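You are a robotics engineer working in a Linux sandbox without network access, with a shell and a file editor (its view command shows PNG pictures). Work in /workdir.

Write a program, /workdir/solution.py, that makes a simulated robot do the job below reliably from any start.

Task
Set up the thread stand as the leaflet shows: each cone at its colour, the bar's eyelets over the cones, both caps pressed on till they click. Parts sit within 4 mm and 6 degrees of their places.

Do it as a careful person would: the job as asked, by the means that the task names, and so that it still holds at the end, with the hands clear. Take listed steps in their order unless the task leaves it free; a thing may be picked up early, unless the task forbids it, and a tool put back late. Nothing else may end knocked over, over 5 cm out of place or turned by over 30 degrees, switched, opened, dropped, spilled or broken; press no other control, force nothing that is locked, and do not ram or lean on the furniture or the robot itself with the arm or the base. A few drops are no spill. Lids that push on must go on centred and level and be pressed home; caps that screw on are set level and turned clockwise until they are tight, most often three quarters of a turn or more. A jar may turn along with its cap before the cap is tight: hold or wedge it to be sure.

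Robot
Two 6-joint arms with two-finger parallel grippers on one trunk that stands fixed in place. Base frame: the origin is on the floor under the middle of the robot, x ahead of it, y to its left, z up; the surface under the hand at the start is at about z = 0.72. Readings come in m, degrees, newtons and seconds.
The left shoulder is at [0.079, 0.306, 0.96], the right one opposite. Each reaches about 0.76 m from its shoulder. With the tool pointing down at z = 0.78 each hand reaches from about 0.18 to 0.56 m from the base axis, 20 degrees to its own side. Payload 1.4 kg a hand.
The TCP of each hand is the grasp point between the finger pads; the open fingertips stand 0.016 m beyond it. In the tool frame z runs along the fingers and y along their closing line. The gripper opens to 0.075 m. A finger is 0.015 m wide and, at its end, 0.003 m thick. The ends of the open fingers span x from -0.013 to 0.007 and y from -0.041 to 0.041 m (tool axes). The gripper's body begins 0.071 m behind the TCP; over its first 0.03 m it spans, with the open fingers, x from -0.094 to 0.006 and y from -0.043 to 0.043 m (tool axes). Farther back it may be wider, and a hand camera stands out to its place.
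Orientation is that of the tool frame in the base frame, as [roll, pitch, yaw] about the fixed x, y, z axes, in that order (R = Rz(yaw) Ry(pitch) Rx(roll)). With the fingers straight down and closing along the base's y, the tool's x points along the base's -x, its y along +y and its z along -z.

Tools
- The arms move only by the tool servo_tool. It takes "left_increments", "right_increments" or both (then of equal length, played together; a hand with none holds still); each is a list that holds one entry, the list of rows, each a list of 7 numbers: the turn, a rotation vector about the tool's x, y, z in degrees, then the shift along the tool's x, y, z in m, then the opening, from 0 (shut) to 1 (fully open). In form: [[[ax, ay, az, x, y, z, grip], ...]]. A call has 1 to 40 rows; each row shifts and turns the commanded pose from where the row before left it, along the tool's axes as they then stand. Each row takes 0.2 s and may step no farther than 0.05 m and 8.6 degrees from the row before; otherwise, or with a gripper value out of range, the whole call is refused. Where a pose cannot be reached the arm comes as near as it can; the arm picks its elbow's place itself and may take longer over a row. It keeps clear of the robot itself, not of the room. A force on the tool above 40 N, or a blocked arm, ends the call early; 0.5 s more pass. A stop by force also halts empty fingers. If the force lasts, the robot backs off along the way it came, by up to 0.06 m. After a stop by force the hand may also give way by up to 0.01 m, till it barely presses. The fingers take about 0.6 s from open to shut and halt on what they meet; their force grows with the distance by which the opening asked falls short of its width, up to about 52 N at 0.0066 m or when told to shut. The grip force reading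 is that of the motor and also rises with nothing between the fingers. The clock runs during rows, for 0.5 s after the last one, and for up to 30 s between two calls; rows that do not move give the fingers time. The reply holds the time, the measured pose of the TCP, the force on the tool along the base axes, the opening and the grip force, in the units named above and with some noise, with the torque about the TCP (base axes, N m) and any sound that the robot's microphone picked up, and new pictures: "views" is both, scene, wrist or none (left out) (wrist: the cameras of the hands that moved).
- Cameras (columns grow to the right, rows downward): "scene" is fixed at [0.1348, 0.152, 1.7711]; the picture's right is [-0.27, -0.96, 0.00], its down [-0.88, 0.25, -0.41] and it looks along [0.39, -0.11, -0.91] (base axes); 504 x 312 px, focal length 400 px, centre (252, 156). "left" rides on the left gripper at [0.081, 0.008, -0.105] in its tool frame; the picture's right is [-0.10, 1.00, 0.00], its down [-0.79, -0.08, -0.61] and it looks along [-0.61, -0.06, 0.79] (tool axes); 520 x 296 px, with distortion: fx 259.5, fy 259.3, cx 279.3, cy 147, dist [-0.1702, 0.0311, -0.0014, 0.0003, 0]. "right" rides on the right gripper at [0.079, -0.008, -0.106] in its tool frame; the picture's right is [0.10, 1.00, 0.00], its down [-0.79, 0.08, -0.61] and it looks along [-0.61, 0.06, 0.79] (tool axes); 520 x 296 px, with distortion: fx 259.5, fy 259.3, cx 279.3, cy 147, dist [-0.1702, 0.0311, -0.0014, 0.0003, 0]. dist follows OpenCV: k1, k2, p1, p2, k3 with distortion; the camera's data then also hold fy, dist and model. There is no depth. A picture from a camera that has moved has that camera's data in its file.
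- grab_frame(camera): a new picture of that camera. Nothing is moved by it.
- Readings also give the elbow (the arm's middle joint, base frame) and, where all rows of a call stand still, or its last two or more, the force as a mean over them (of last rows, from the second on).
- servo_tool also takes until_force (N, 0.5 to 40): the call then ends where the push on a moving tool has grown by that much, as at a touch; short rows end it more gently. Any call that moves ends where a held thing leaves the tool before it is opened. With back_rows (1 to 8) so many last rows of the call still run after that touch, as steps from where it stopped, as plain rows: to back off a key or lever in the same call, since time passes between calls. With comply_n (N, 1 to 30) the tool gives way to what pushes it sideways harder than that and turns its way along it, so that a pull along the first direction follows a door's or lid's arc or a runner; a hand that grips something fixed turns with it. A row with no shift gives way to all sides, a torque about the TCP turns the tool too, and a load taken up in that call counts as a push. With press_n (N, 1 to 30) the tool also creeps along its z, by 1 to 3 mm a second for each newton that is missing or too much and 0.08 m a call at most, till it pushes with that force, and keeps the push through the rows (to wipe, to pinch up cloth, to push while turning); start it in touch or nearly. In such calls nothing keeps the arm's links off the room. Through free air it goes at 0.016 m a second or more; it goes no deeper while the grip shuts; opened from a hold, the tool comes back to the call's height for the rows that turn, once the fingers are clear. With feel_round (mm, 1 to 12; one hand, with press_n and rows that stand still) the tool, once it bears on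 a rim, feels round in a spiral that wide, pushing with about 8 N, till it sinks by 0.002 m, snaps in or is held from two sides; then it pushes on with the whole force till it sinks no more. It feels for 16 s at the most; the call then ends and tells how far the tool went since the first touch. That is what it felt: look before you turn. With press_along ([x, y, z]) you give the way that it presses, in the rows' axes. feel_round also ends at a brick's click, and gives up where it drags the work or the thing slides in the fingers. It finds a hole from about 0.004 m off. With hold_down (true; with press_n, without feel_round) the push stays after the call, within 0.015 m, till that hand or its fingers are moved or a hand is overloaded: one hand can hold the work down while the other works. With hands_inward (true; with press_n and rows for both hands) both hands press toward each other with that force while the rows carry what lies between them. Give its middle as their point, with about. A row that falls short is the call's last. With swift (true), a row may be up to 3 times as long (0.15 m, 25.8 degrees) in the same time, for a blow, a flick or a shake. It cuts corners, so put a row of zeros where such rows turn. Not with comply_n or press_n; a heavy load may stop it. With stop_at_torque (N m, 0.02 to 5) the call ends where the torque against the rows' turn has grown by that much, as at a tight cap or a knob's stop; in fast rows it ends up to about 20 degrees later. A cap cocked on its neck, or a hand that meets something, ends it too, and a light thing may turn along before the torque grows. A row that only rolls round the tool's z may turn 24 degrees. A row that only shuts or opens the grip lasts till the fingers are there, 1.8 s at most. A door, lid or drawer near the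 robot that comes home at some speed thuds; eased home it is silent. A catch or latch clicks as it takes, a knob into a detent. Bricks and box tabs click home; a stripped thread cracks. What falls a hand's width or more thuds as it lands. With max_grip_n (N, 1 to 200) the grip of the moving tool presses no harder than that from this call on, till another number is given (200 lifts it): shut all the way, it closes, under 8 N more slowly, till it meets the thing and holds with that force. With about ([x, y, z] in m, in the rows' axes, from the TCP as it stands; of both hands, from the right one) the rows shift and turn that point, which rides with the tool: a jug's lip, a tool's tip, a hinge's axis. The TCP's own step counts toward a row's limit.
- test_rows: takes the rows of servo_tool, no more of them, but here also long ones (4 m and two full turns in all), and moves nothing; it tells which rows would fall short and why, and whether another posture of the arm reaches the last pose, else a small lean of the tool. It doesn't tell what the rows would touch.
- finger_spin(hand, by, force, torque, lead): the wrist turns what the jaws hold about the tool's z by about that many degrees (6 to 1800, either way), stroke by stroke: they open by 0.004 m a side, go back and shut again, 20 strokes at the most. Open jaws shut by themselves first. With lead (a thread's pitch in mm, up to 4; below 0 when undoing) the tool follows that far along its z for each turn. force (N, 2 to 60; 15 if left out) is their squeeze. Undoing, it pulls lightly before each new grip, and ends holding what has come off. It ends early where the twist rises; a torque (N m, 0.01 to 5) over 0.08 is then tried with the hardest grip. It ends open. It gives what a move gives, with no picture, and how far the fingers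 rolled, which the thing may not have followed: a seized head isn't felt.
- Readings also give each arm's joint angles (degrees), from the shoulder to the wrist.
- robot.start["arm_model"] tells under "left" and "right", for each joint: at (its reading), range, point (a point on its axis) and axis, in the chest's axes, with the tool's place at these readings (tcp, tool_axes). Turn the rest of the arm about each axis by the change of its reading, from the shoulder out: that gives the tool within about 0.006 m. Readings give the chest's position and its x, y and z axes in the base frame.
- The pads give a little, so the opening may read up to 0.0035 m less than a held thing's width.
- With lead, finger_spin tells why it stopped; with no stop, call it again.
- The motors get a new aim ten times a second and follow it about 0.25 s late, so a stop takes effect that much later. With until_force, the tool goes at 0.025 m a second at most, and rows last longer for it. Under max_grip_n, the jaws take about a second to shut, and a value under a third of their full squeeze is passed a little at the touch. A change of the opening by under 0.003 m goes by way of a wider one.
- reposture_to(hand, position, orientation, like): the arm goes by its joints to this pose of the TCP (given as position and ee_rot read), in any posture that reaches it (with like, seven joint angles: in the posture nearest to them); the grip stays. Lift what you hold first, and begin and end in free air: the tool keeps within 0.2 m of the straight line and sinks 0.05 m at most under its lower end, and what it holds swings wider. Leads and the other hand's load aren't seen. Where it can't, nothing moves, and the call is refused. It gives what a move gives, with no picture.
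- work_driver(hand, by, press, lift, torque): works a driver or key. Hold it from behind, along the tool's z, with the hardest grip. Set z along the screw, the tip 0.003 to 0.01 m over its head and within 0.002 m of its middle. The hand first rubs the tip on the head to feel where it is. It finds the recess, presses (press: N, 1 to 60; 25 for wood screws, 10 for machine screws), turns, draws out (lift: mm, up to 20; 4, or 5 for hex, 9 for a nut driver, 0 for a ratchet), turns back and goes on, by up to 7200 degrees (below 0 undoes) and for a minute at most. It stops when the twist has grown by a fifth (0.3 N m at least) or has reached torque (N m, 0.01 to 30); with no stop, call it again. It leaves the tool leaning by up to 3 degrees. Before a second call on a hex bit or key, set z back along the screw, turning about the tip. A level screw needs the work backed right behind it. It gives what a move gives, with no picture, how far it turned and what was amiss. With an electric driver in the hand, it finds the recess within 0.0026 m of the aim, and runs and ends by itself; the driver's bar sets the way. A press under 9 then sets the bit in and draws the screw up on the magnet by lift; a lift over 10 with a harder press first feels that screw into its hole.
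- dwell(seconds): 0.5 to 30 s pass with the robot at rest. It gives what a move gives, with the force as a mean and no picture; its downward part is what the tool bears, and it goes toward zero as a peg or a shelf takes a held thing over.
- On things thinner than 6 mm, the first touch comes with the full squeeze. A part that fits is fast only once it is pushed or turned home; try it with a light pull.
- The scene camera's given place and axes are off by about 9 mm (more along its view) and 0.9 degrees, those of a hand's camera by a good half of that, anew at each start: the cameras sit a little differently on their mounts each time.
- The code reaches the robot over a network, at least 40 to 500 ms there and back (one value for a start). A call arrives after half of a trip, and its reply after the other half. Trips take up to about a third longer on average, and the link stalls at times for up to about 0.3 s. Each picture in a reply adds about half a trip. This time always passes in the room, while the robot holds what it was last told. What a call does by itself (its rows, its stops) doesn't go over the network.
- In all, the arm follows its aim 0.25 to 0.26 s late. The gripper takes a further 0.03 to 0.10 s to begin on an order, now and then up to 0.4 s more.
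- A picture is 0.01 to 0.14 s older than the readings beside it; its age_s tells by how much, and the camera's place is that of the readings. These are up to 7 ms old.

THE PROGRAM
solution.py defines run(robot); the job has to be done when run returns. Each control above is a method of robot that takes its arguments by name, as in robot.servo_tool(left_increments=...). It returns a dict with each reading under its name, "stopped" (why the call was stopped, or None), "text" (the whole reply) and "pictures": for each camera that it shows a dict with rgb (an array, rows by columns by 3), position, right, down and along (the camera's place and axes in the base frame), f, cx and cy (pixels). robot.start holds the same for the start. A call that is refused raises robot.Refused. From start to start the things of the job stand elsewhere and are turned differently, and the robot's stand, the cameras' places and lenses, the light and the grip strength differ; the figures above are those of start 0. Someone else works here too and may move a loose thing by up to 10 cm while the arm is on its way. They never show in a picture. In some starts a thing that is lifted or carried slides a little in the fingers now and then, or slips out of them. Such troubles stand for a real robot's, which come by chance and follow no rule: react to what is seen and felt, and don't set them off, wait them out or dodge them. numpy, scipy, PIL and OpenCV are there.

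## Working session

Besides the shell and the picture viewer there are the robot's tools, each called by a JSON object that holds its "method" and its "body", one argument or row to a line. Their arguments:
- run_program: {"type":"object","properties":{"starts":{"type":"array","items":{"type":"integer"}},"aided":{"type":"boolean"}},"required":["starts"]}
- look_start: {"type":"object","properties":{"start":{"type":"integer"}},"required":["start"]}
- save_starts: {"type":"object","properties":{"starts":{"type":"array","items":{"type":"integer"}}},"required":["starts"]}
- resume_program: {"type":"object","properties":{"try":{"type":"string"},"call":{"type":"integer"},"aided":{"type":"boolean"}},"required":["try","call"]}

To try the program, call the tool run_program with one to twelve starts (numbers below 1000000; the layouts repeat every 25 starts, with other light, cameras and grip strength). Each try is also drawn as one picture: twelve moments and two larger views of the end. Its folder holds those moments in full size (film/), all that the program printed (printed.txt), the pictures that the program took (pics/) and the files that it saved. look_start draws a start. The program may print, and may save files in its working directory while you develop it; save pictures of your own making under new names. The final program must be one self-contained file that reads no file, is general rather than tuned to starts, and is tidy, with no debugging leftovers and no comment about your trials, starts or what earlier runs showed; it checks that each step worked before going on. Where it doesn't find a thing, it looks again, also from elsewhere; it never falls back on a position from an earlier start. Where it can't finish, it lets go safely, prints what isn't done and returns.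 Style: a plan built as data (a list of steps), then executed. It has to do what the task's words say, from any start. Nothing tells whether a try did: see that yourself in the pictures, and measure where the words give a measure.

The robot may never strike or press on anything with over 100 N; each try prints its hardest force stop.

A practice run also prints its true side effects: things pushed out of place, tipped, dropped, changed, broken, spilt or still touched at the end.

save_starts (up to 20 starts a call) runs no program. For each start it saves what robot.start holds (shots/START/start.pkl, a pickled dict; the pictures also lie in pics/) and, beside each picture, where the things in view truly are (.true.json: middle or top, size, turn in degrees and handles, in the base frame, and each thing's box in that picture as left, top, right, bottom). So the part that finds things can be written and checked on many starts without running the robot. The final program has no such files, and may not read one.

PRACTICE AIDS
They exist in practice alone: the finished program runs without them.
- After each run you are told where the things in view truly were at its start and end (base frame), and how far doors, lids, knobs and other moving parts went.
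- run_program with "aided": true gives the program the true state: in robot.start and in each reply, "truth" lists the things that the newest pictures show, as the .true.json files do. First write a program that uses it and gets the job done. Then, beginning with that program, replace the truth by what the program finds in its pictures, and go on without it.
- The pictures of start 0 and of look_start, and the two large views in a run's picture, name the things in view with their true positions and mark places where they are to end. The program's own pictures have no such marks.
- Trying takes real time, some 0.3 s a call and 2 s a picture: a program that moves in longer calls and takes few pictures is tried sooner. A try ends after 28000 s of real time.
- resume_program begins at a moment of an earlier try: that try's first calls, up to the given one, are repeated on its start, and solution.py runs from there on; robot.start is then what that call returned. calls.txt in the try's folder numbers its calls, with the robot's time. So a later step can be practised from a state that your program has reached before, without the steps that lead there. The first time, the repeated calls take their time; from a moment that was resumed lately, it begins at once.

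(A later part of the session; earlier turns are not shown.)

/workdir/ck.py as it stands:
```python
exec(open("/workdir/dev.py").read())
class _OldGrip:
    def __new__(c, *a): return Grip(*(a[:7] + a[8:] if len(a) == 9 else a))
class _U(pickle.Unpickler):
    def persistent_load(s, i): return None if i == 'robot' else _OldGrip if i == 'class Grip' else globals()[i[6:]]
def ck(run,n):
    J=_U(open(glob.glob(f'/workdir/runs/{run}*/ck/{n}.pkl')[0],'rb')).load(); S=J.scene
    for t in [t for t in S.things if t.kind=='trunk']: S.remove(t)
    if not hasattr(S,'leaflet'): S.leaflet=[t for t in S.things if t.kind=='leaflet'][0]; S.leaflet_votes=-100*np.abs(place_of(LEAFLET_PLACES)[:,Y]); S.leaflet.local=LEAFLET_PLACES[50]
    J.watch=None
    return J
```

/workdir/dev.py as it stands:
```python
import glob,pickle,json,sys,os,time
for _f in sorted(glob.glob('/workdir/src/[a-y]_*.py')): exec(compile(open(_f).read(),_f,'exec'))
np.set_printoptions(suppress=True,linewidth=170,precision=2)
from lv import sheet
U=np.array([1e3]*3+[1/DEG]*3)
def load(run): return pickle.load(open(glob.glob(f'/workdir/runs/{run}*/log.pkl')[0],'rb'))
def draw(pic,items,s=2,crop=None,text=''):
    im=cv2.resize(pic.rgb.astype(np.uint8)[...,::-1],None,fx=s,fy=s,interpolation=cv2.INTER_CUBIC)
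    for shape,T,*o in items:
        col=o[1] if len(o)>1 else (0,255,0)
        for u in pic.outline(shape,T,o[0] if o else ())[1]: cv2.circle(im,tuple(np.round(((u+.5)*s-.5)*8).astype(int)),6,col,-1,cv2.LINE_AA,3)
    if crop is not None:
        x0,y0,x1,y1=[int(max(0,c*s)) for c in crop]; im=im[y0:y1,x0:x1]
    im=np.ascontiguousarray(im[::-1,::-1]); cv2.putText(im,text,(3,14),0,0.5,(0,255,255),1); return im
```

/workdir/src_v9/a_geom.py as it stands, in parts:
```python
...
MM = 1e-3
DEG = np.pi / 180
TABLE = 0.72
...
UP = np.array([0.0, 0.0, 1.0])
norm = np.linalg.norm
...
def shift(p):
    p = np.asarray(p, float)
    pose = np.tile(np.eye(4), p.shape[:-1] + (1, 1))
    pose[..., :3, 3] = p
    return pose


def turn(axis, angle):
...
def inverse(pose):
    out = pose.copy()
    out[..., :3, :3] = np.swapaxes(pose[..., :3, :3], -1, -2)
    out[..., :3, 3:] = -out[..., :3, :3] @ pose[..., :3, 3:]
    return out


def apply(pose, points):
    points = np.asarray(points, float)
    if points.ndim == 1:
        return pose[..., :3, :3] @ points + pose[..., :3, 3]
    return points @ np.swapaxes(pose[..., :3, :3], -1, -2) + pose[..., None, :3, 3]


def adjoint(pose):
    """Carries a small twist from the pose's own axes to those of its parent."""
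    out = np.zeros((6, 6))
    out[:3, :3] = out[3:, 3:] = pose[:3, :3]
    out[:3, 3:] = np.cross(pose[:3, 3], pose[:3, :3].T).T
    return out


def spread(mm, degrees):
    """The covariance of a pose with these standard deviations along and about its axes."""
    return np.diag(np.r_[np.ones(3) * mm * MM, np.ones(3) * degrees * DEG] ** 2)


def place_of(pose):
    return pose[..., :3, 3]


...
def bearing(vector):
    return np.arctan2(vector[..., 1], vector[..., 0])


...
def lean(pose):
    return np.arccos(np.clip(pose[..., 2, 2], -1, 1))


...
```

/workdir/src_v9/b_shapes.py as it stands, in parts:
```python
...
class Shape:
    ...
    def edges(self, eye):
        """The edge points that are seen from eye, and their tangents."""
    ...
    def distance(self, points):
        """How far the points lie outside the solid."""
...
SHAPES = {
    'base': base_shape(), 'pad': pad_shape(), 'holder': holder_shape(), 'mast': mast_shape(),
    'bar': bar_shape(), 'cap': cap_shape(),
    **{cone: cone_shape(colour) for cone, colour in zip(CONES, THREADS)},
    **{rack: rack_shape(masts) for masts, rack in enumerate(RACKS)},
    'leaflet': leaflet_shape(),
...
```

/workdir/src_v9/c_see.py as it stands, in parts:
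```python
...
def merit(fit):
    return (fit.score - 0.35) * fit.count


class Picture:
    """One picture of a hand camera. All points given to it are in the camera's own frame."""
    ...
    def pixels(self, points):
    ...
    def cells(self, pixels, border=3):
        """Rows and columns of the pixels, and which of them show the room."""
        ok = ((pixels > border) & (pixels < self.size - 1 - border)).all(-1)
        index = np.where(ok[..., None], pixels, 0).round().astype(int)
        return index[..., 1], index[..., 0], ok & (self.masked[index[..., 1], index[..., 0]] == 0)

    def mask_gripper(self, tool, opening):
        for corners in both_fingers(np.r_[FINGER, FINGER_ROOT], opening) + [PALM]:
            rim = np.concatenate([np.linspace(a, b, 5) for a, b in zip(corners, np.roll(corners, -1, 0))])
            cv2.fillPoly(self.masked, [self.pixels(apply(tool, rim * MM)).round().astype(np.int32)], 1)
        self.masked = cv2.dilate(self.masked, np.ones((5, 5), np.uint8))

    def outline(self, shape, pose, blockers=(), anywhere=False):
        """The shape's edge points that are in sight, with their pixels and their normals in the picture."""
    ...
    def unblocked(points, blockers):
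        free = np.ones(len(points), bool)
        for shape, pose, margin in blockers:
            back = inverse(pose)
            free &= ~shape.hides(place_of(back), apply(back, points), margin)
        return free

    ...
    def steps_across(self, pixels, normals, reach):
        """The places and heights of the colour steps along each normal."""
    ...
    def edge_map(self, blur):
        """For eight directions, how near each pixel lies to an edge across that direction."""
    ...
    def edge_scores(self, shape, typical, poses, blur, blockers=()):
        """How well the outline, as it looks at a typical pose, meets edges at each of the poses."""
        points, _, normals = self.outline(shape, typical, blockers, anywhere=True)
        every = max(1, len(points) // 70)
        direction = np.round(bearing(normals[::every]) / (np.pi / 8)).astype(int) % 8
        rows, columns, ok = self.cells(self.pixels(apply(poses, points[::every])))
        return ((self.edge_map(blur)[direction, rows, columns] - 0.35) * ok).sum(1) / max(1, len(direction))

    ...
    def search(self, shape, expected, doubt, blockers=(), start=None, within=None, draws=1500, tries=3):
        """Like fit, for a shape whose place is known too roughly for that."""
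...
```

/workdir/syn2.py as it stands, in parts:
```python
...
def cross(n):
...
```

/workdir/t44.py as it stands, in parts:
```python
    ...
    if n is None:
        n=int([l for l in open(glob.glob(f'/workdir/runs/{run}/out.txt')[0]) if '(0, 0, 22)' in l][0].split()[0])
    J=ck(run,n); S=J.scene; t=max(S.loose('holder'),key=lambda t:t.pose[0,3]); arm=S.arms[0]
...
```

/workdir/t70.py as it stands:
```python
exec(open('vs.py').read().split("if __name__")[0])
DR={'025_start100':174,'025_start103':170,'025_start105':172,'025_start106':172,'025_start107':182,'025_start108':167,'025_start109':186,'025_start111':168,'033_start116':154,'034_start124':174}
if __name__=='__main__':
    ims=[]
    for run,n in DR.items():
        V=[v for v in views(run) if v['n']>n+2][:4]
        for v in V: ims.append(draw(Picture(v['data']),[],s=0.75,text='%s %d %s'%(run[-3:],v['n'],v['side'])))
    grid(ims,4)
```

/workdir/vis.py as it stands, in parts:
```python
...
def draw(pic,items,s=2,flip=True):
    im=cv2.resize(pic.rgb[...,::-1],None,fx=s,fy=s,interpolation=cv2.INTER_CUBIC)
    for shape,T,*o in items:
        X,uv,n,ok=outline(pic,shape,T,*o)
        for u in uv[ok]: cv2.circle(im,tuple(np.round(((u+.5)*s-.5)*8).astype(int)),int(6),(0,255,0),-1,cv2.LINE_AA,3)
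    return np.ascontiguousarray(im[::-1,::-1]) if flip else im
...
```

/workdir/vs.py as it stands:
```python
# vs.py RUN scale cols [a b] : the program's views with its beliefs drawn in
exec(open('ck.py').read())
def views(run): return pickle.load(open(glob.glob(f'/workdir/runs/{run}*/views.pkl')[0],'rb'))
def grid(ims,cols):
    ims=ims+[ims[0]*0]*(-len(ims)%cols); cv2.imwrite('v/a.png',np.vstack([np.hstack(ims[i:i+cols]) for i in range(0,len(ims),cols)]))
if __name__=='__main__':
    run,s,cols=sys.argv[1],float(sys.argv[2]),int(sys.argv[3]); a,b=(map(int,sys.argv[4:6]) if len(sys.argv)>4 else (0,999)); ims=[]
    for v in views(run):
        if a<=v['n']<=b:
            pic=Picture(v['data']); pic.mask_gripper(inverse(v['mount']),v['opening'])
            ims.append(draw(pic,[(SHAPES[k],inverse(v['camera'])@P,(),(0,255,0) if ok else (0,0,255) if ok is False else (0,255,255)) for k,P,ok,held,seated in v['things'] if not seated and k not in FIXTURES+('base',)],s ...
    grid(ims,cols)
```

View /workdir/v/a.png

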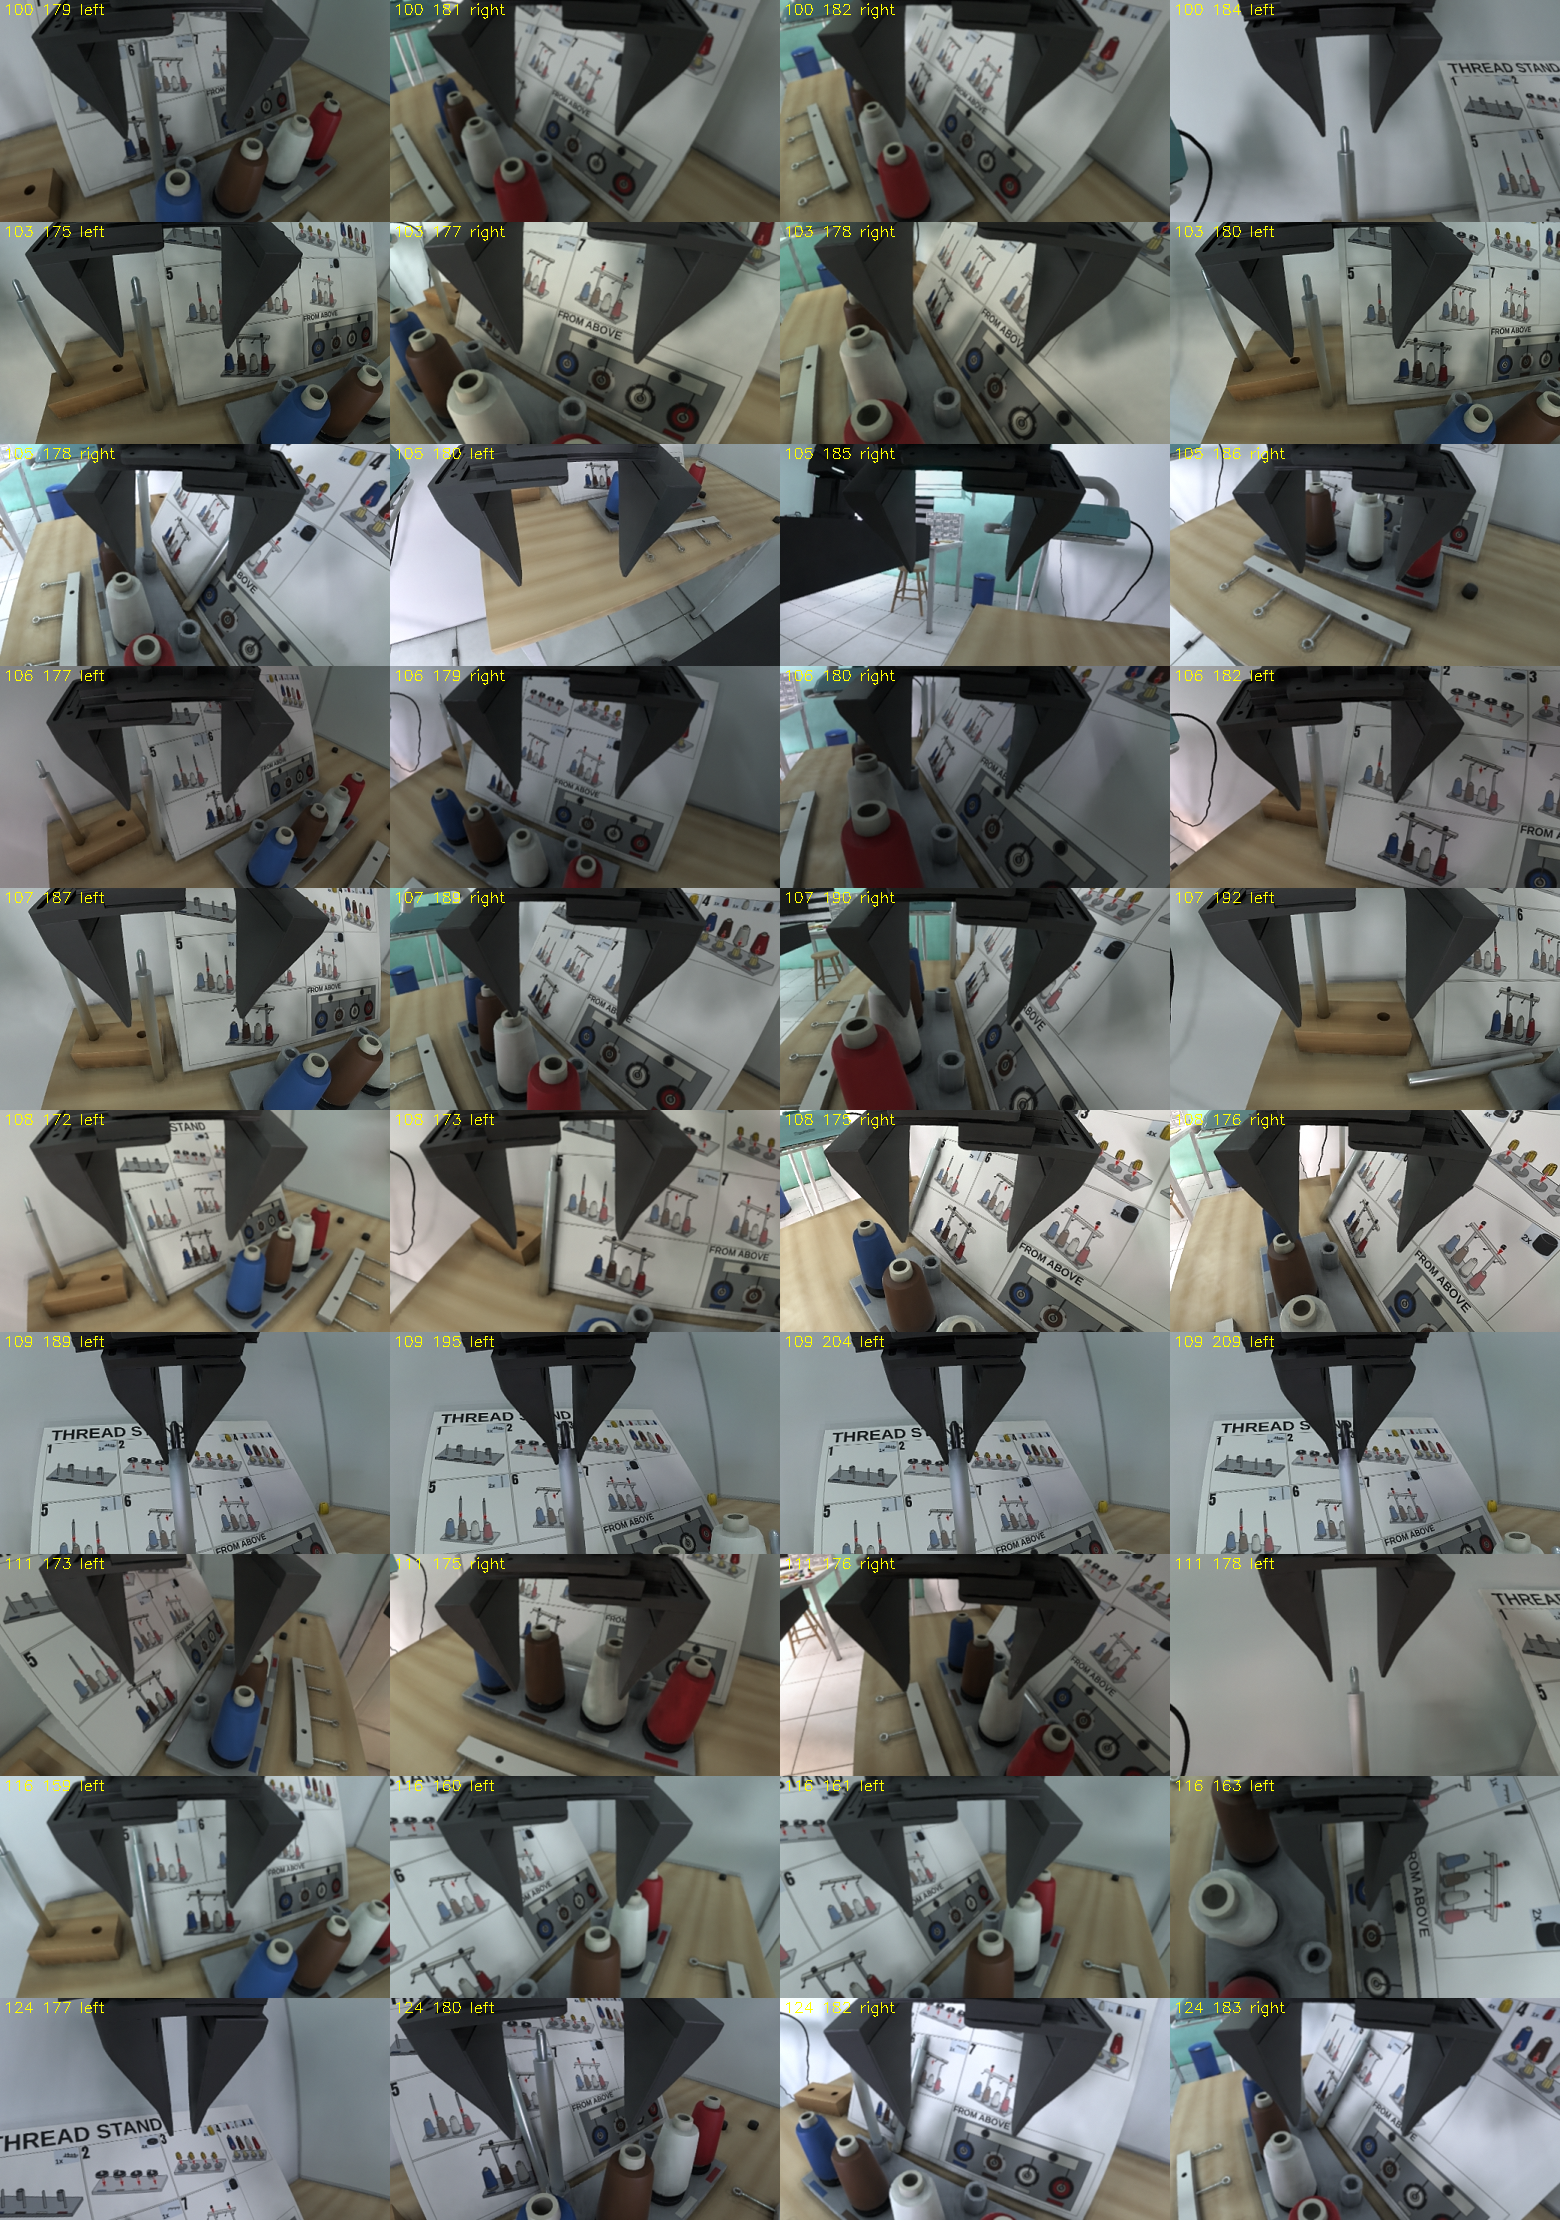

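```bash
cd /workdir && cat > t71.py <<'E'
exec(open('t70.py').read().split("if __name__")[0])
def straight_edges(self):
    ends = cv2.createLineSegmentDetector().detect(self.rgb.mean(2).astype(np.uint8))[0].reshape(-1, 2, 2)
    ends = ends[(norm(ends[:, 0] - ends[:, 1], axis=1) > 22) & self.cells(ends.mean(1))[2]]
    flat = cv2.undistortPoints((ends.reshape(-1, 1, 2) - self.centre) / self.focal, np.eye(3), self.lens)
    rays = np.pad(flat.reshape(-1, 2, 2), ((0, 0), (0, 0), (0, 1)), constant_values=1)
    return rays / norm(rays, axis=2, keepdims=True)
def unit(v): return v/norm(v,axis=-1,keepdims=True)
def rods(eye, rays, count, dice):
    ray, across = unit(rays.sum(0)), unit(np.cross(*rays))
    slope, along, aside, level = dice.uniform((-1.2, 0.01, -0.007, 0), (1.2, 0.165, 0.007, 0.02), (count, 4)).T[..., None]
    slope[0]=0; along[0]=0.08
    axis = np.cos(slope) * unit(rays[1] - rays[0]) + np.sin(slope) * ray
    height = TABLE + level + along * axis[:, Z:] - 0.18 * np.minimum(axis[:, Z:], 0)
    poses = shift(eye + (height - eye[Z]) / ray[Z] * ray + aside * across - along * axis)
    poses[:, :3, :3] = np.stack([across + 0 * axis, np.cross(axis, across), axis], 2)
    return poses
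def setup(v):
    pic=Picture(v['data']); pic.mask_gripper(inverse(v['mount']),v['opening']); back=inverse(v['camera'])
    known=[(SHAPES[k],P) for k,P,ok,held,seated in v['things'] if k in SHAPES and (k!='mast' or seated or (abs(P[2,3]-TABLE-0.004)<0.003 and lean(P)<0.06 and any(kk=='rack' and norm(PP[:2,3]-P[:2,3])<0.045 for kk,PP,*_ in v['things'])))]
    return pic,back,known,[(s,back@P,1.5*MM) for s,P in known]
def dist(known,pts): return np.min([s.distance(apply(inverse(P),pts)) for s,P in known],0)
def candidates(v,top=8):
    pic,back,known,blockers=setup(v); shape=SHAPES['mast']; eye=place_of(v['camera']); dice=np.random.default_rng(0)
    E=straight_edges(pic)@v['camera'][:3,:3].T; E=E[E.mean(1)[:,2]<-0.2]; out=[]
    for rays in np.r_[E,E[:,::-1]]:
        P=rods(eye,rays,500,dice); sc=pic.edge_scores(shape,back@P[0],back@P,3)*(norm(place_of(P)-eye,axis=1)<0.55)
        for i in np.argsort(-sc)[:4]: out.append((sc[i],P[i]))
    out.sort(key=lambda o:-o[0]); res=[]; tried=[]
    for sc,P in out:
        ax=apply(P,np.outer(np.linspace(0,0.18,10),UP))
        if dist(known,ax).min()<-4*MM: continue
        if any(norm(ax-t,axis=1).max()<0.025 for t in tried): continue
        tried.append(ax)
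        c=adjoint(shift(shape.middle)); doubt=c@spread(np.array([3,10,6]),np.array([7,1.5,0]))@c.T
        f=pic.search(shape,back@P,doubt,blockers,draws=600)
        res.append((sc,f,v['camera']@f.pose))
        if len(res)>=top: break
    return pic,blockers,known,res,len(E)
def parts(pic,f,blockers):
    shape=SHAPES['mast']; pts,pix,nor=pic.outline(shape,f.pose,blockers)
    if len(pts)<6: return 0,0,0
    off,h=pic.steps_across(pix,nor,2); st=np.minimum(h/12,1)**2*np.sqrt(np.minimum(h/40,1)); t=(st*np.exp(-0.5*(off/0.7)**2)).sum(1); t=t/(t+0.15)
    tip=pts[:,2]>0.163
    return tip.sum(), t[tip].mean() if tip.any() else 0, len(pts)/len(shape.edges(place_of(inverse(f.pose)))[0])
if __name__=='__main__':
    ims=[]
    for run,n in DR.items():
        if '109' in run: continue
        for v in [v for v in views(run) if v['n']>n+2][:4]:
            t=time.time(); pic,bl,known,res,ne=candidates(v); res.sort(key=lambda r:-merit(r[1])); print(run,v['n'],ne,'%.1fs'%(time.time()-t))
            for sc,f,P in res[:3]: print('    %.2f %.2f %3d'%(sc,f.score,f.count),np.array(parts(pic,f,bl)),apply(P,SHAPES['mast'].middle)*1000,'%.0f'%(lean(P)/DEG))
            ims.append(draw(pic,[(SHAPES['mast'],r[1].pose,bl,c) for r,c in list(zip(res,((0,255,0),(0,0,255))))[::-1]],s=0.75,text='%s %d'%(run[-3:],v['n'])))
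    grid(ims,4)
E
python t71.py
```

```text
Traceback (most recent call last):
  File "/workdir/t71.py", line 1, in <module>
    exec(open('t70.py').read().split("if __name__")[0])
    ~~~~^^^^^^^^^^^^^^^^^^^^^^^^^^^^^^^^^^^^^^^^^^^^^^^
  File "<string>", line 1
    exec(open('vs.py').read().split("
                                    ^
SyntaxError: unterminated string literal (detected at line 1)
```

View /workdir/v/a.png

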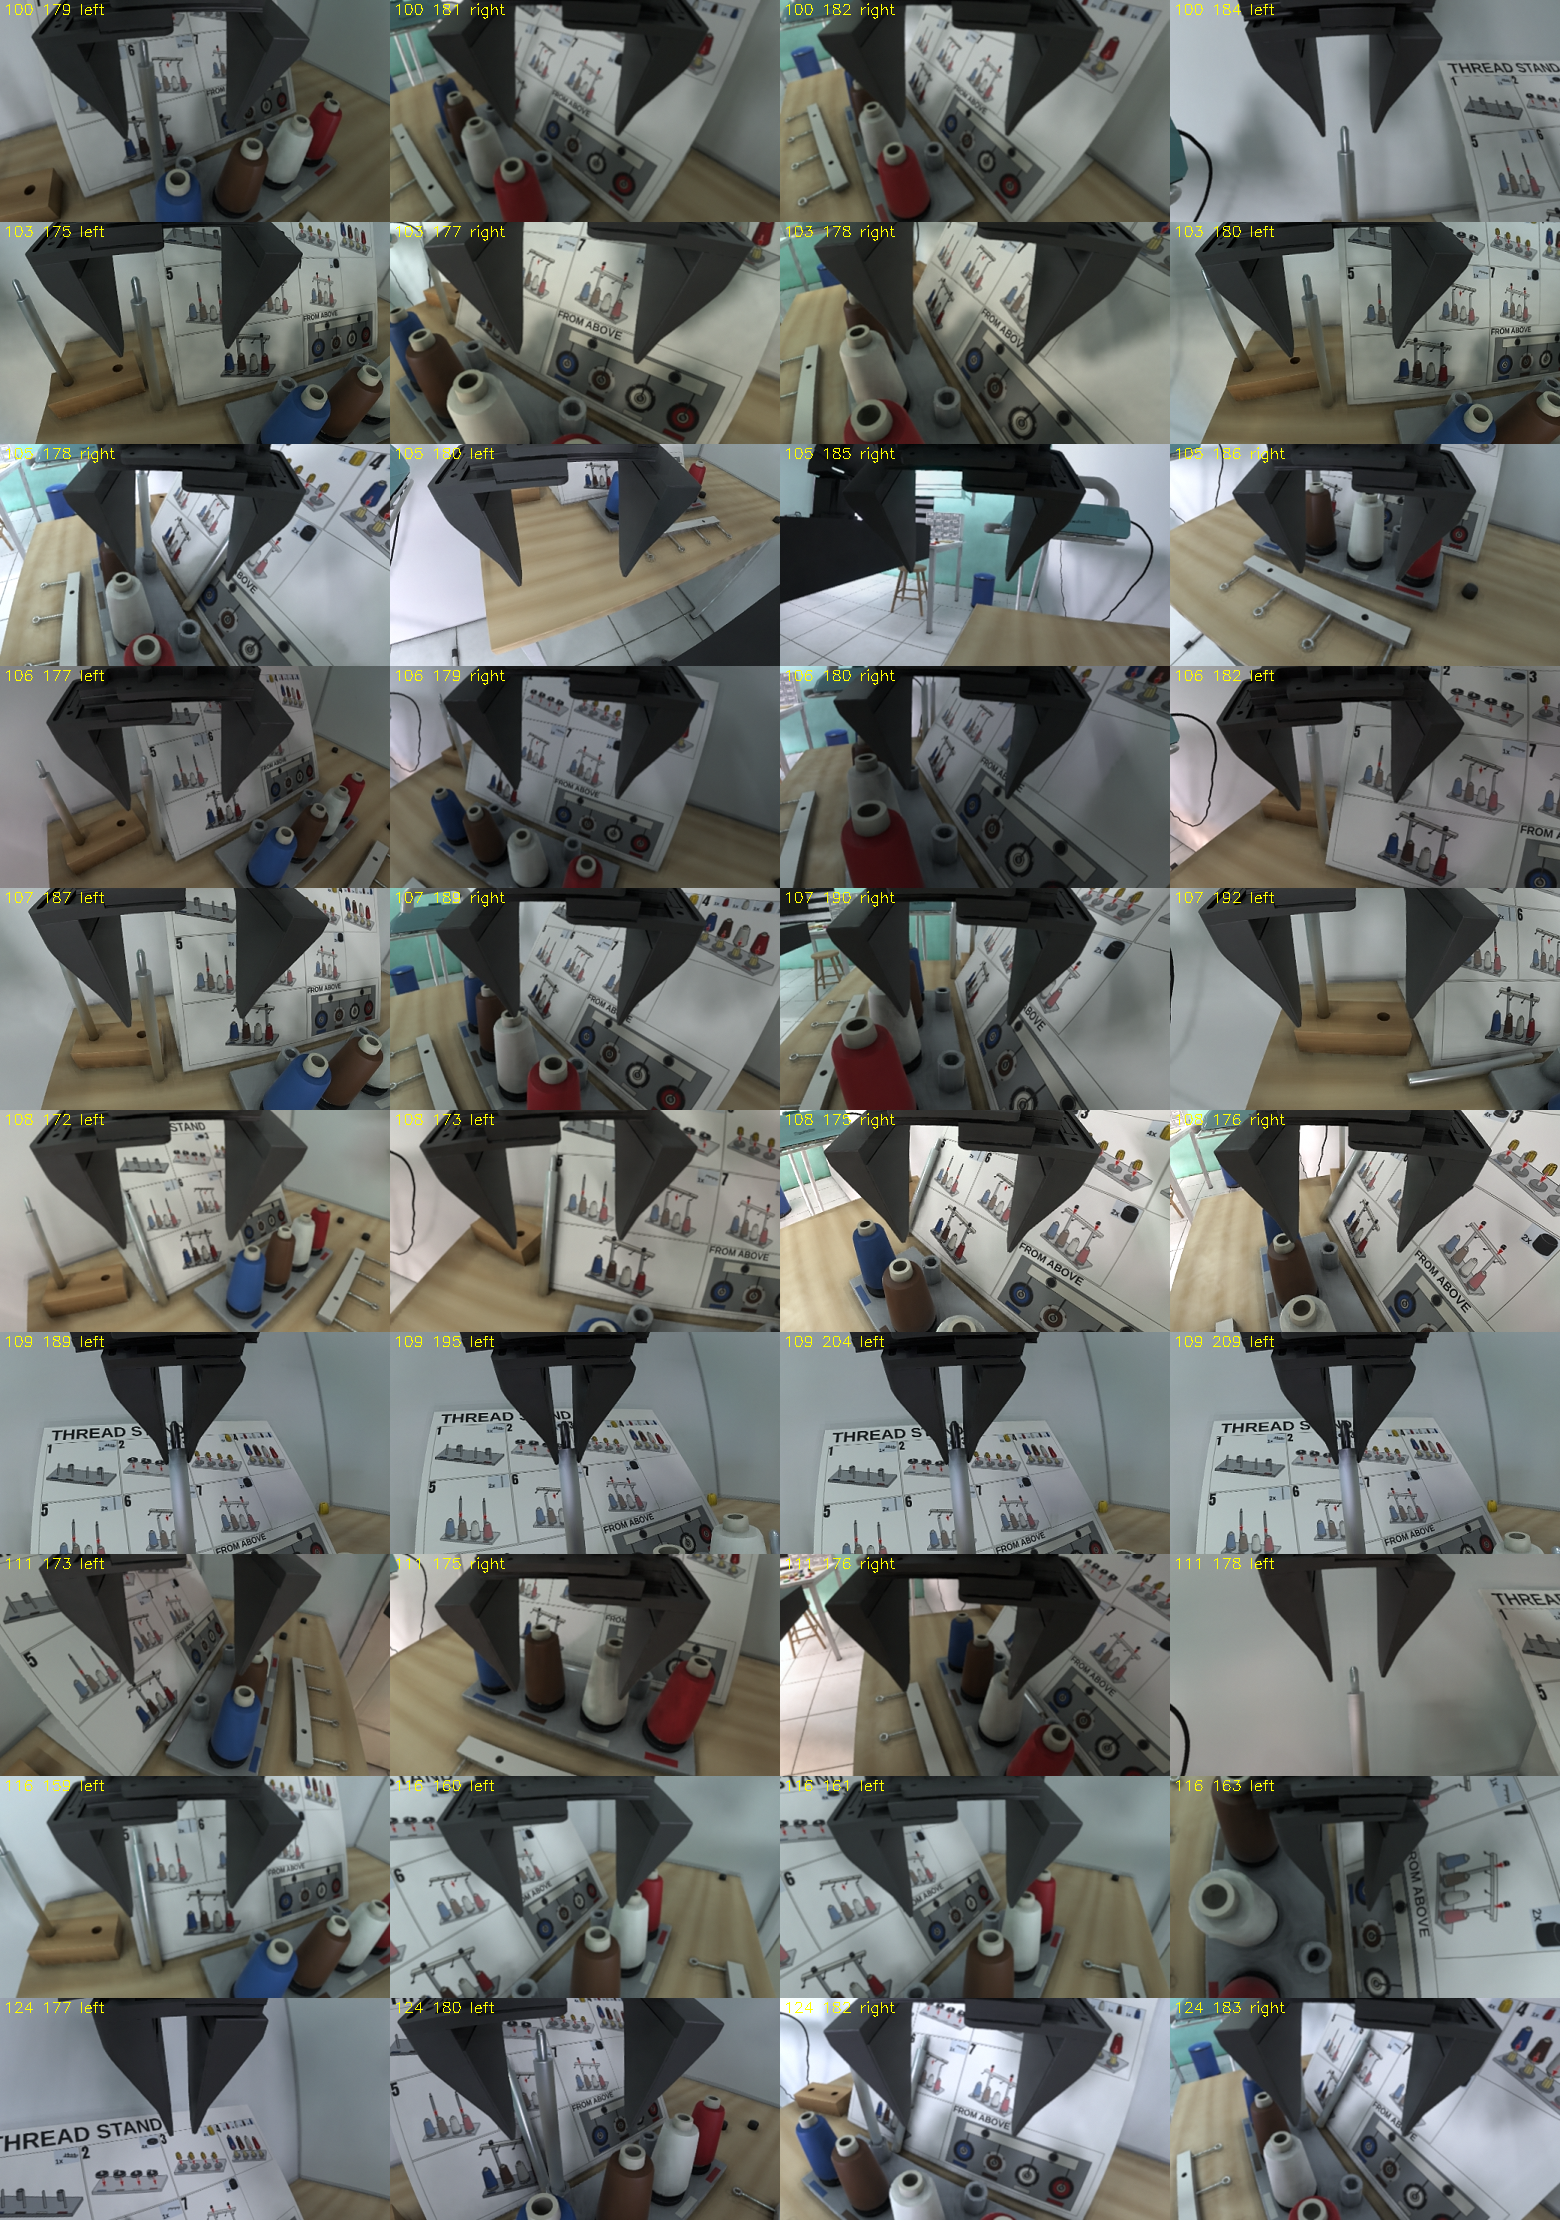

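```bash
cd /workdir && cat > lib.py <<'E'
exec(open('ck.py').read())
def inc(f): exec(open(f).read().split("\nif __name__")[0],globals())
inc('vs.py')
DR={'025_start100':174,'025_start103':170,'025_start105':172,'025_start106':172,'025_start107':182,'025_start108':167,'025_start111':168,'033_start116':154,'034_start124':174}
E
sed -i "1s/.*/exec(open('lib.py').read())/" t71.py; python t71.py > o.txt 2>&1; head -120 o.txt
```

```text
025_start100 179 56 1.2s
    0.46 0.74  23 [0.   0.   0.17] [ 643.36 -234.2   734.52] 100
    0.45 0.66  17 [19.    0.64  0.14] [661.17 241.01 736.91] 85
    0.43 0.86   7 [0.   0.   0.05] [ 650.83 -246.69  732.6 ] 89
025_start100 181 57 1.5s
    0.45 0.83 124 [9.   0.58 1.  ] [470.71 414.32 781.17] 115
    0.46 0.82 128 [13.    0.62  1.  ] [471.01 383.97 817.02] 132
    0.45 0.82 124 [9.   0.67 1.  ] [470.34 379.99 793.34] 113
025_start100 182 64 1.4s
    0.40 0.77 113 [15.    0.48  0.76] [566.28  42.04 751.52] 79
    0.41 0.82  98 [8.   0.57 0.74] [570.63  40.29 741.04] 105
    0.40 0.69 122 [21.    0.47  0.89] [561.27  12.31 764.36] 77
025_start100 184 26 0.8s
    0.35 0.69 129 [26.    0.43  0.94] [768.78 264.47 734.27] 92
    0.31 0.67 132 [15.    0.6   0.92] [766.45 280.49 735.76] 94
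    0.49 0.00   0 [0 0 0] [723.46 381.69 797.51] 35
025_start103 175 74 1.0s
    0.54 0.00   0 [0 0 0] [939.05 262.25 724.01] 90
    0.49 0.00   0 [0 0 0] [702.6  435.04 796.94] 34
    0.49 0.00   0 [0 0 0] [670.13 416.15 809.94] 32
025_start103 177 73 1.5s
    0.38 0.81  61 [19.    0.6   0.56] [528.86  53.66 733.23] 82
    0.38 0.80  59 [10.    0.51  0.46] [527.23  11.06 735.83] 92
    0.38 0.72  71 [24.    0.47  0.45] [530.15 -28.71 729.51] 81
025_start103 178 63 1.3s
    0.45 0.79 120 [11.    0.62  0.78] [527.48  31.76 744.97] 78
    0.41 0.72 124 [9.   0.48 1.  ] [518.36   8.11 775.1 ] 114
    0.43 0.71 120 [9.   0.47 1.  ] [521.64  22.36 764.46] 109
025_start103 180 66 1.0s
    0.47 0.78  33 [0.   0.   0.25] [625.8  395.04 785.27] 131
    0.50 0.00   0 [0 0 0] [643.19 215.34 718.69] 89
    0.47 0.00   0 [0 0 0] [647.87 218.47 759.77] 115
025_start105 178 73 1.4s
    0.47 0.74  94 [13.    0.58  0.6 ] [424.47  42.87 752.8 ] 92
    0.51 0.70  96 [15.    0.67  0.76] [390.71  33.95 735.58] 81
    0.50 0.77  79 [20.    0.68  0.57] [424.47  42.05 742.84] 85
025_start105 180 45 1.2s
    0.41 0.84 133 [18.    0.77  1.  ] [338.94   0.83 762.88] 75
    0.38 0.83 130 [13.    0.71  0.96] [341.69   6.61 760.49] 78
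    0.38 0.82 118 [0.   0.   0.89] [331.36  62.32 776.47] 129
025_start105 185 53 1.4s
    0.53 0.79 135 [19.    0.58  1.  ] [129.35 461.27 736.85] 85
    0.54 0.78 136 [21.    0.48  1.  ] [146.28 468.09 760.67] 111
    0.53 0.79 130 [15.    0.64  1.  ] [ 91.91 589.37 749.07] 62
025_start105 186 53 1.3s
    0.50 0.77 123 [10.    0.31  0.96] [360.79 -29.65 766.7 ] 118
    0.48 0.75 128 [18.    0.45  0.89] [408.9  -45.2  732.29] 92
    0.48 0.71 121 [22.    0.59  0.82] [ 722.13 -304.18  733.51] 93
025_start106 177 60 1.1s
    0.41 0.75 120 [21.    0.67  0.9 ] [590.41 -97.49 742.21] 85
    0.46 0.74 121 [18.    0.71  0.91] [565.76 -18.34 771.74] 75
    0.44 0.73 119 [9.   0.52 1.  ] [567.87 -25.7  767.64] 112
025_start106 179 59 1.1s
    0.44 0.81  67 [0.   0.   0.53] [672.15 310.65 793.31] 138
    0.44 0.73  77 [12.    0.44  0.28] [585.15   3.38 727.69] 73
    0.43 0.61 112 [23.    0.5   0.82] [554.8  -17.51 782.79] 34
025_start106 180 52 1.2s
    0.43 0.73 130 [13.    0.69  1.  ] [327.75 366.33 765.3 ] 132
    0.41 0.71 130 [13.    0.71  1.  ] [331.11 355.04 793.66] 71
    0.38 0.73 112 [22.    0.31  0.82] [570.62  11.92 759.2 ] 66
025_start106 182 58 0.9s
    0.44 0.68  71 [22.    0.34  0.51] [644.59 191.72 771.6 ] 59
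    0.40 0.68  16 [14.    0.74  0.12] [669.96 206.43 729.85] 85
    0.41 0.62   8 [10.    0.67  0.09] [675.66 206.72 740.81] 96
025_start107 187 66 1.1s
    0.49 0.82 125 [18.    0.8   0.94] [572.48  -2.15 752.13] 73
    0.48 0.80 107 [18.    0.72  0.79] [580.8  -23.67 738.68] 74
    0.47 0.83  94 [12.    0.75  0.73] [576.96 -31.51 744.17] 90
025_start107 189 68 1.2s
    0.46 0.82 101 [7.   0.66 0.78] [563.98  12.92 761.35] 105
    0.47 0.71 120 [16.    0.41  0.87] [562.72   8.49 763.63] 65
    0.45 0.78  97 [7.   0.61 0.73] [572.97  29.47 747.82] 104
025_start107 190 59 1.2s
    0.47 0.84 136 [23.    0.76  1.  ] [348.85 124.3  780.52] 71
    0.45 0.86 124 [9.   0.84 1.  ] [253.76 277.72 760.27] 93
    0.47 0.86 124 [9.   0.82 1.  ] [289.38 320.46 754.7 ] 92
025_start107 192 45 1.2s
    0.46 0.75 137 [23.    0.69  0.96] [572.91 178.88 746.5 ] 81
    0.46 0.78 128 [11.    0.75  0.98] [568.38 162.27 757.1 ] 106
    0.44 0.76 133 [20.    0.62  0.9 ] [579.83 166.4  735.54] 87
025_start108 172 71 1.0s
    0.55 0.75  57 [21.    0.69  0.42] [601.16 162.14 810.49] 22
    0.55 0.80  38 [21.    0.73  0.29] [628.8  155.66 809.78] 32
    0.53 0.77  37 [0.   0.   0.27] [625.49 152.61 790.96] 148
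025_start108 173 67 1.0s
    0.51 0.81  44 [0.   0.   0.34] [616.36 178.11 796.94] 150
    0.51 0.64  28 [21.    0.69  0.25] [602.88 175.5  746.35] 81
    0.52 0.78  15 [15.    0.77  0.11] [616.65 182.39 735.13] 91
025_start108 175 92 1.4s
    0.49 0.85 132 [17.    0.76  1.  ] [406.71 322.81 812.7 ] 151
    0.51 0.82 136 [21.    0.47  1.  ] [407.27 302.83 821.21] 39
    0.48 0.86 124 [9.   0.86 1.  ] [407.29 302.82 790.11] 125
025_start108 176 78 1.2s
    0.50 0.80 124 [9.   0.63 1.  ] [205.34 336.14 721.56] 101
    0.49 0.81 115 [7.   0.54 0.91] [520.12 -28.84 771.96] 129
    0.50 0.75 125 [19.    0.72  0.92] [517.01  -7.48 780.43] 51
025_start111 173 94 1.4s
    0.47 0.76  78 [19.    0.75  0.57] [459.82  -5.42 748.43] 84
    0.47 0.76  71 [13.    0.61  0.58] [457.55 -27.93 742.13] 93
    0.47 0.73  70 [9.   0.66 0.56] [460.94  15.82 764.09] 105
025_start111 175 55 1.3s
    0.36 0.66 124 [8.   0.51 1.  ] [419.45  78.82 786.04] 127
    0.39 0.65  88 [24.    0.61  0.63] [453.56  53.15 721.06] 77
    0.40 0.80  57 [2.   0.6  0.41] [455.51  52.67 718.84] 90
025_start111 176 77 1.4s
    0.52 0.80 138 [23.    0.73  1.  ] [233.12 281.97 798.68] 140
    0.55 0.82 130 [15.    0.76  1.  ] [182.41 375.08 794.14] 139
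    0.53 0.81 128 [15.    0.72  1.  ] [168.29 390.07 755.37] 77
025_start111 178 12 0.4s
    0.48 0.00   0 [0 0 0] [900.37 794.03 732.53] 91
    0.48 0.00   0 [0 0 0] [878.73 775.22 726.47] 89
    0.47 0.00   0 [0 0 0] [1038.26  377.16  745.01] 83
033_start116 159 68 1.2s
    0.47 0.74 112 [19.    0.64  0.76] [570.68  -2.99 747.29] 73
    0.47 0.66 116 [7.   0.43 0.98] [558.83  22.93 768.35] 116
    0.49 0.66 113 [19.    0.61  0.87] [561.12  18.94 764.39] 71
033_start116 160 57 1.1s
    0.45 0.87  51 [1.   0.87 0.54] [575.41   1.41 737.22] 83
    0.53 0.75  19 [14.    0.67  0.13] [ 644.56 -213.    741.58] 87
    0.48 0.67  22 [0.   0.   0.17] [ 643.36 -213.95  739.83] 93
```

```bash
cd /workdir && cat > t72.py <<'E'
exec(open('lib.py').read()); inc('t71.py')
shape=SHAPES['mast']
def rod_scores(pic,back,blockers,poses,blur):
    # flank points of each pose with their own directions
    P=back@poses; z=np.r_[np.linspace(0.006,0.158,12),0.169,0.175,0.181]; r=np.where(z<0.165,6.85,3.4)*MM
    axis=apply(P,np.outer(z,UP)); side=unit(np.cross(P[:,:3,2],axis[:,6]))[:,None]*r[:,None]
    a,b=pic.pixels(axis+side),pic.pixels(axis-side)
    d=np.round(bearing(a-b)/(np.pi/8)).astype(int)%8; M=pic.edge_map(blur)
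    (ra,ca,oa),(rb,cb,ob)=pic.cells(a),pic.cells(b)
    ok=oa&ob&(axis[...,2]>0.05)&(axis[...,2]<0.5)
    ok[ok]=pic.unblocked(axis[ok],blockers)
    return (np.minimum(M[d,ra,ca],M[d,rb,cb])*ok).sum(1),ok.sum(1)
def classes(base,leaflet,lead):
    g=np.mgrid[-0.06:0.06:0.0015,-0.06:0.06:0.0015,0:1].reshape(3,-1).T+(*lead[:2],TABLE)
    l=apply(inverse(base),g); g[:,2]+=0.0135*((l[:,0]>-0.042)&(l[:,0]<0.071)&(abs(l[:,1])<0.15))
    y,a=np.mgrid[-0.21:0.21:0.0015,-30:31:1.0].reshape(2,-1)
    lean_=leaflet@shift(np.c_[0*y+0.0,y,0*y+0.007])@turn(Z,a*DEG)@turn(Y,np.pi/2)
    return dict(up=shift(g),leaf=lean_)
if __name__=='__main__':
  for run,n in DR.items():
    V=views(run); last=[v for v in V if v['n']<=n][-1]; th={k:P for k,P,*_ in last['things']}
    line=[l for l in open(glob.glob(f'runs/{run}/out.txt')[0]) if 'FORCED DROP mast' in l][0]; lead=apply(th['base'],np.array(line.split('[')[1].split(']')[0].split(),float)*MM)
    print(run,lead)
    for v in [v for v in V if v['n']>n+2][:3]:
        pic,back,known,bl=setup(v); th={k:P for k,P,*_ in v['things']}; bl=[b for b in bl if b[0] is not SHAPES['leaflet']]; s=''
        for name,P in classes(th['base'],th['leaflet'],lead).items():
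            P=P[dist(known,apply(P,np.outer([0.012,0.08,0.16],UP)).reshape(-1,3)).reshape(-1,3).min(1)>0.003]
            t,c=rod_scores(pic,back,bl,P,3); sc=t-0.3*c; i=sc.argmax(); far=norm(place_of(P)-place_of(P[i]),axis=1)>0.02
            s+='   %s %.1f/%d (2nd %.1f) %s'%(name,sc[i],c[i],sc[far].max(),(apply(P[i],shape.middle)*1000).round())
        print('  ',v['n'],v['side'][0],s)
E
python t72.py
```

```text
025_start100 [0.56 0.11 0.79]
   179 l    up 6.5/14 (2nd 5.9) [586. 122. 813.]   leaf 2.9/6 (2nd 2.9) [ 626. -171.  804.]
   181 r    up 0.7/3 (2nd 0.5) [523.  56. 826.]   leaf 1.5/12 (2nd 1.4) [625.   4. 804.]
   182 r    up 1.6/11 (2nd 1.2) [582.  62. 813.]   leaf 2.8/10 (2nd 2.6) [620. 114. 797.]
025_start103 [0.55 0.23 0.8 ]
   175 l    up 4.2/15 (2nd 3.6) [561. 252. 813.]   leaf 3.9/15 (2nd 2.1) [583. 221. 804.]
   177 r    up 3.5/8 (2nd 2.9) [547. 246. 813.]   leaf 1.6/6 (2nd 1.2) [578.  78. 798.]
   178 r    up 1.0/7 (2nd 0.9) [612. 171. 813.]   leaf 2.8/10 (2nd 2.1) [582.  97. 803.]
025_start105 [ 0.53 -0.03  0.79]
   178 r    up 2.0/11 (2nd 1.5) [496.  27. 826.]   leaf 4.4/7 (2nd 2.2) [586.  -1. 804.]
   180 l    up 0.0/0 (2nd 0.0) [469. -76. 826.]   leaf 0.0/0 (2nd 0.0) [ 581. -241.  793.]
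   185 r    up 0.0/0 (2nd 0.0) [469. -76. 826.]   leaf 0.0/0 (2nd 0.0) [ 581. -241.  793.]
025_start106 [0.62 0.18 0.82]
   177 l    up 4.7/15 (2nd 4.0) [630. 199. 813.]   leaf 4.6/15 (2nd 3.0) [630. 182. 804.]
   179 r    up 3.9/10 (2nd 3.5) [642. 236. 813.]   leaf 2.4/15 (2nd 2.3) [634. -33. 804.]
   180 r    up 2.0/8 (2nd 1.6) [651. 140. 813.]   leaf 2.4/10 (2nd 2.3) [633.  53. 804.]
025_start107 [0.59 0.24 0.79]
   187 l    up 7.2/15 (2nd 5.1) [591. 261. 813.]   leaf 5.4/15 (2nd 2.2) [631. 223. 804.]
   189 r    up 0.8/10 (2nd 0.0) [651. 189. 813.]   leaf 3.9/12 (2nd 2.8) [628. 135. 798.]
   190 r    up 4.1/7 (2nd 4.1) [594. 274. 813.]   leaf 3.0/10 (2nd 2.5) [631.  89. 804.]
025_start108 [0.55 0.14 0.8 ]
   172 l    up 3.6/15 (2nd 3.4) [574. 176. 813.]   leaf 8.1/15 (2nd 6.2) [578. 171. 804.]
   173 l    up 5.7/12 (2nd 4.8) [604. 171. 813.]   leaf 8.0/14 (2nd 6.8) [579. 161. 804.]
   175 r    up 2.7/8 (2nd 2.4) [583. 200. 813.]   leaf 5.4/8 (2nd 4.1) [578. 159. 804.]
025_start111 [0.57 0.13 0.79]
   173 l    up 0.7/15 (2nd 0.5) [578.  88. 813.]   leaf 2.7/15 (2nd 2.7) [616. -15. 796.]
   175 r    up 0.9/2 (2nd 0.7) [567.  75. 813.]   leaf 1.2/2 (2nd 1.1) [621.   5. 804.]
   176 r    up 0.2/1 (2nd 0.2) [620. 172. 813.]   leaf 1.7/15 (2nd 1.2) [621.   2. 804.]
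033_start116 [0.59 0.2  0.81]
   159 l    up 6.5/11 (2nd 6.5) [649. 216. 813.]   leaf 5.4/12 (2nd 2.2) [630. 217. 804.]
   160 l    up 0.6/4 (2nd 0.3) [547. 147. 826.]   leaf 2.1/10 (2nd 1.7) [ 629. -158.  803.]
   161 l    up 0.2/2 (2nd 0.2) [588. 157. 813.]   leaf 2.2/11 (2nd 2.1) [ 629. -146.  803.]
034_start124 [0.6  0.01 0.81]
   177 l    up 0.0/1 (2nd 0.0) [539. -44. 826.]   leaf 1.3/3 (2nd 1.2) [623. -21. 804.]
   180 l    up 3.9/13 (2nd 2.7) [576.  52. 813.]   leaf 6.3/13 (2nd 2.6) [623.  43. 804.]
   182 r    up 2.9/9 (2nd 2.2) [542.  34. 826.]   leaf 4.3/10 (2nd 3.9) [623.  30. 804.]
```

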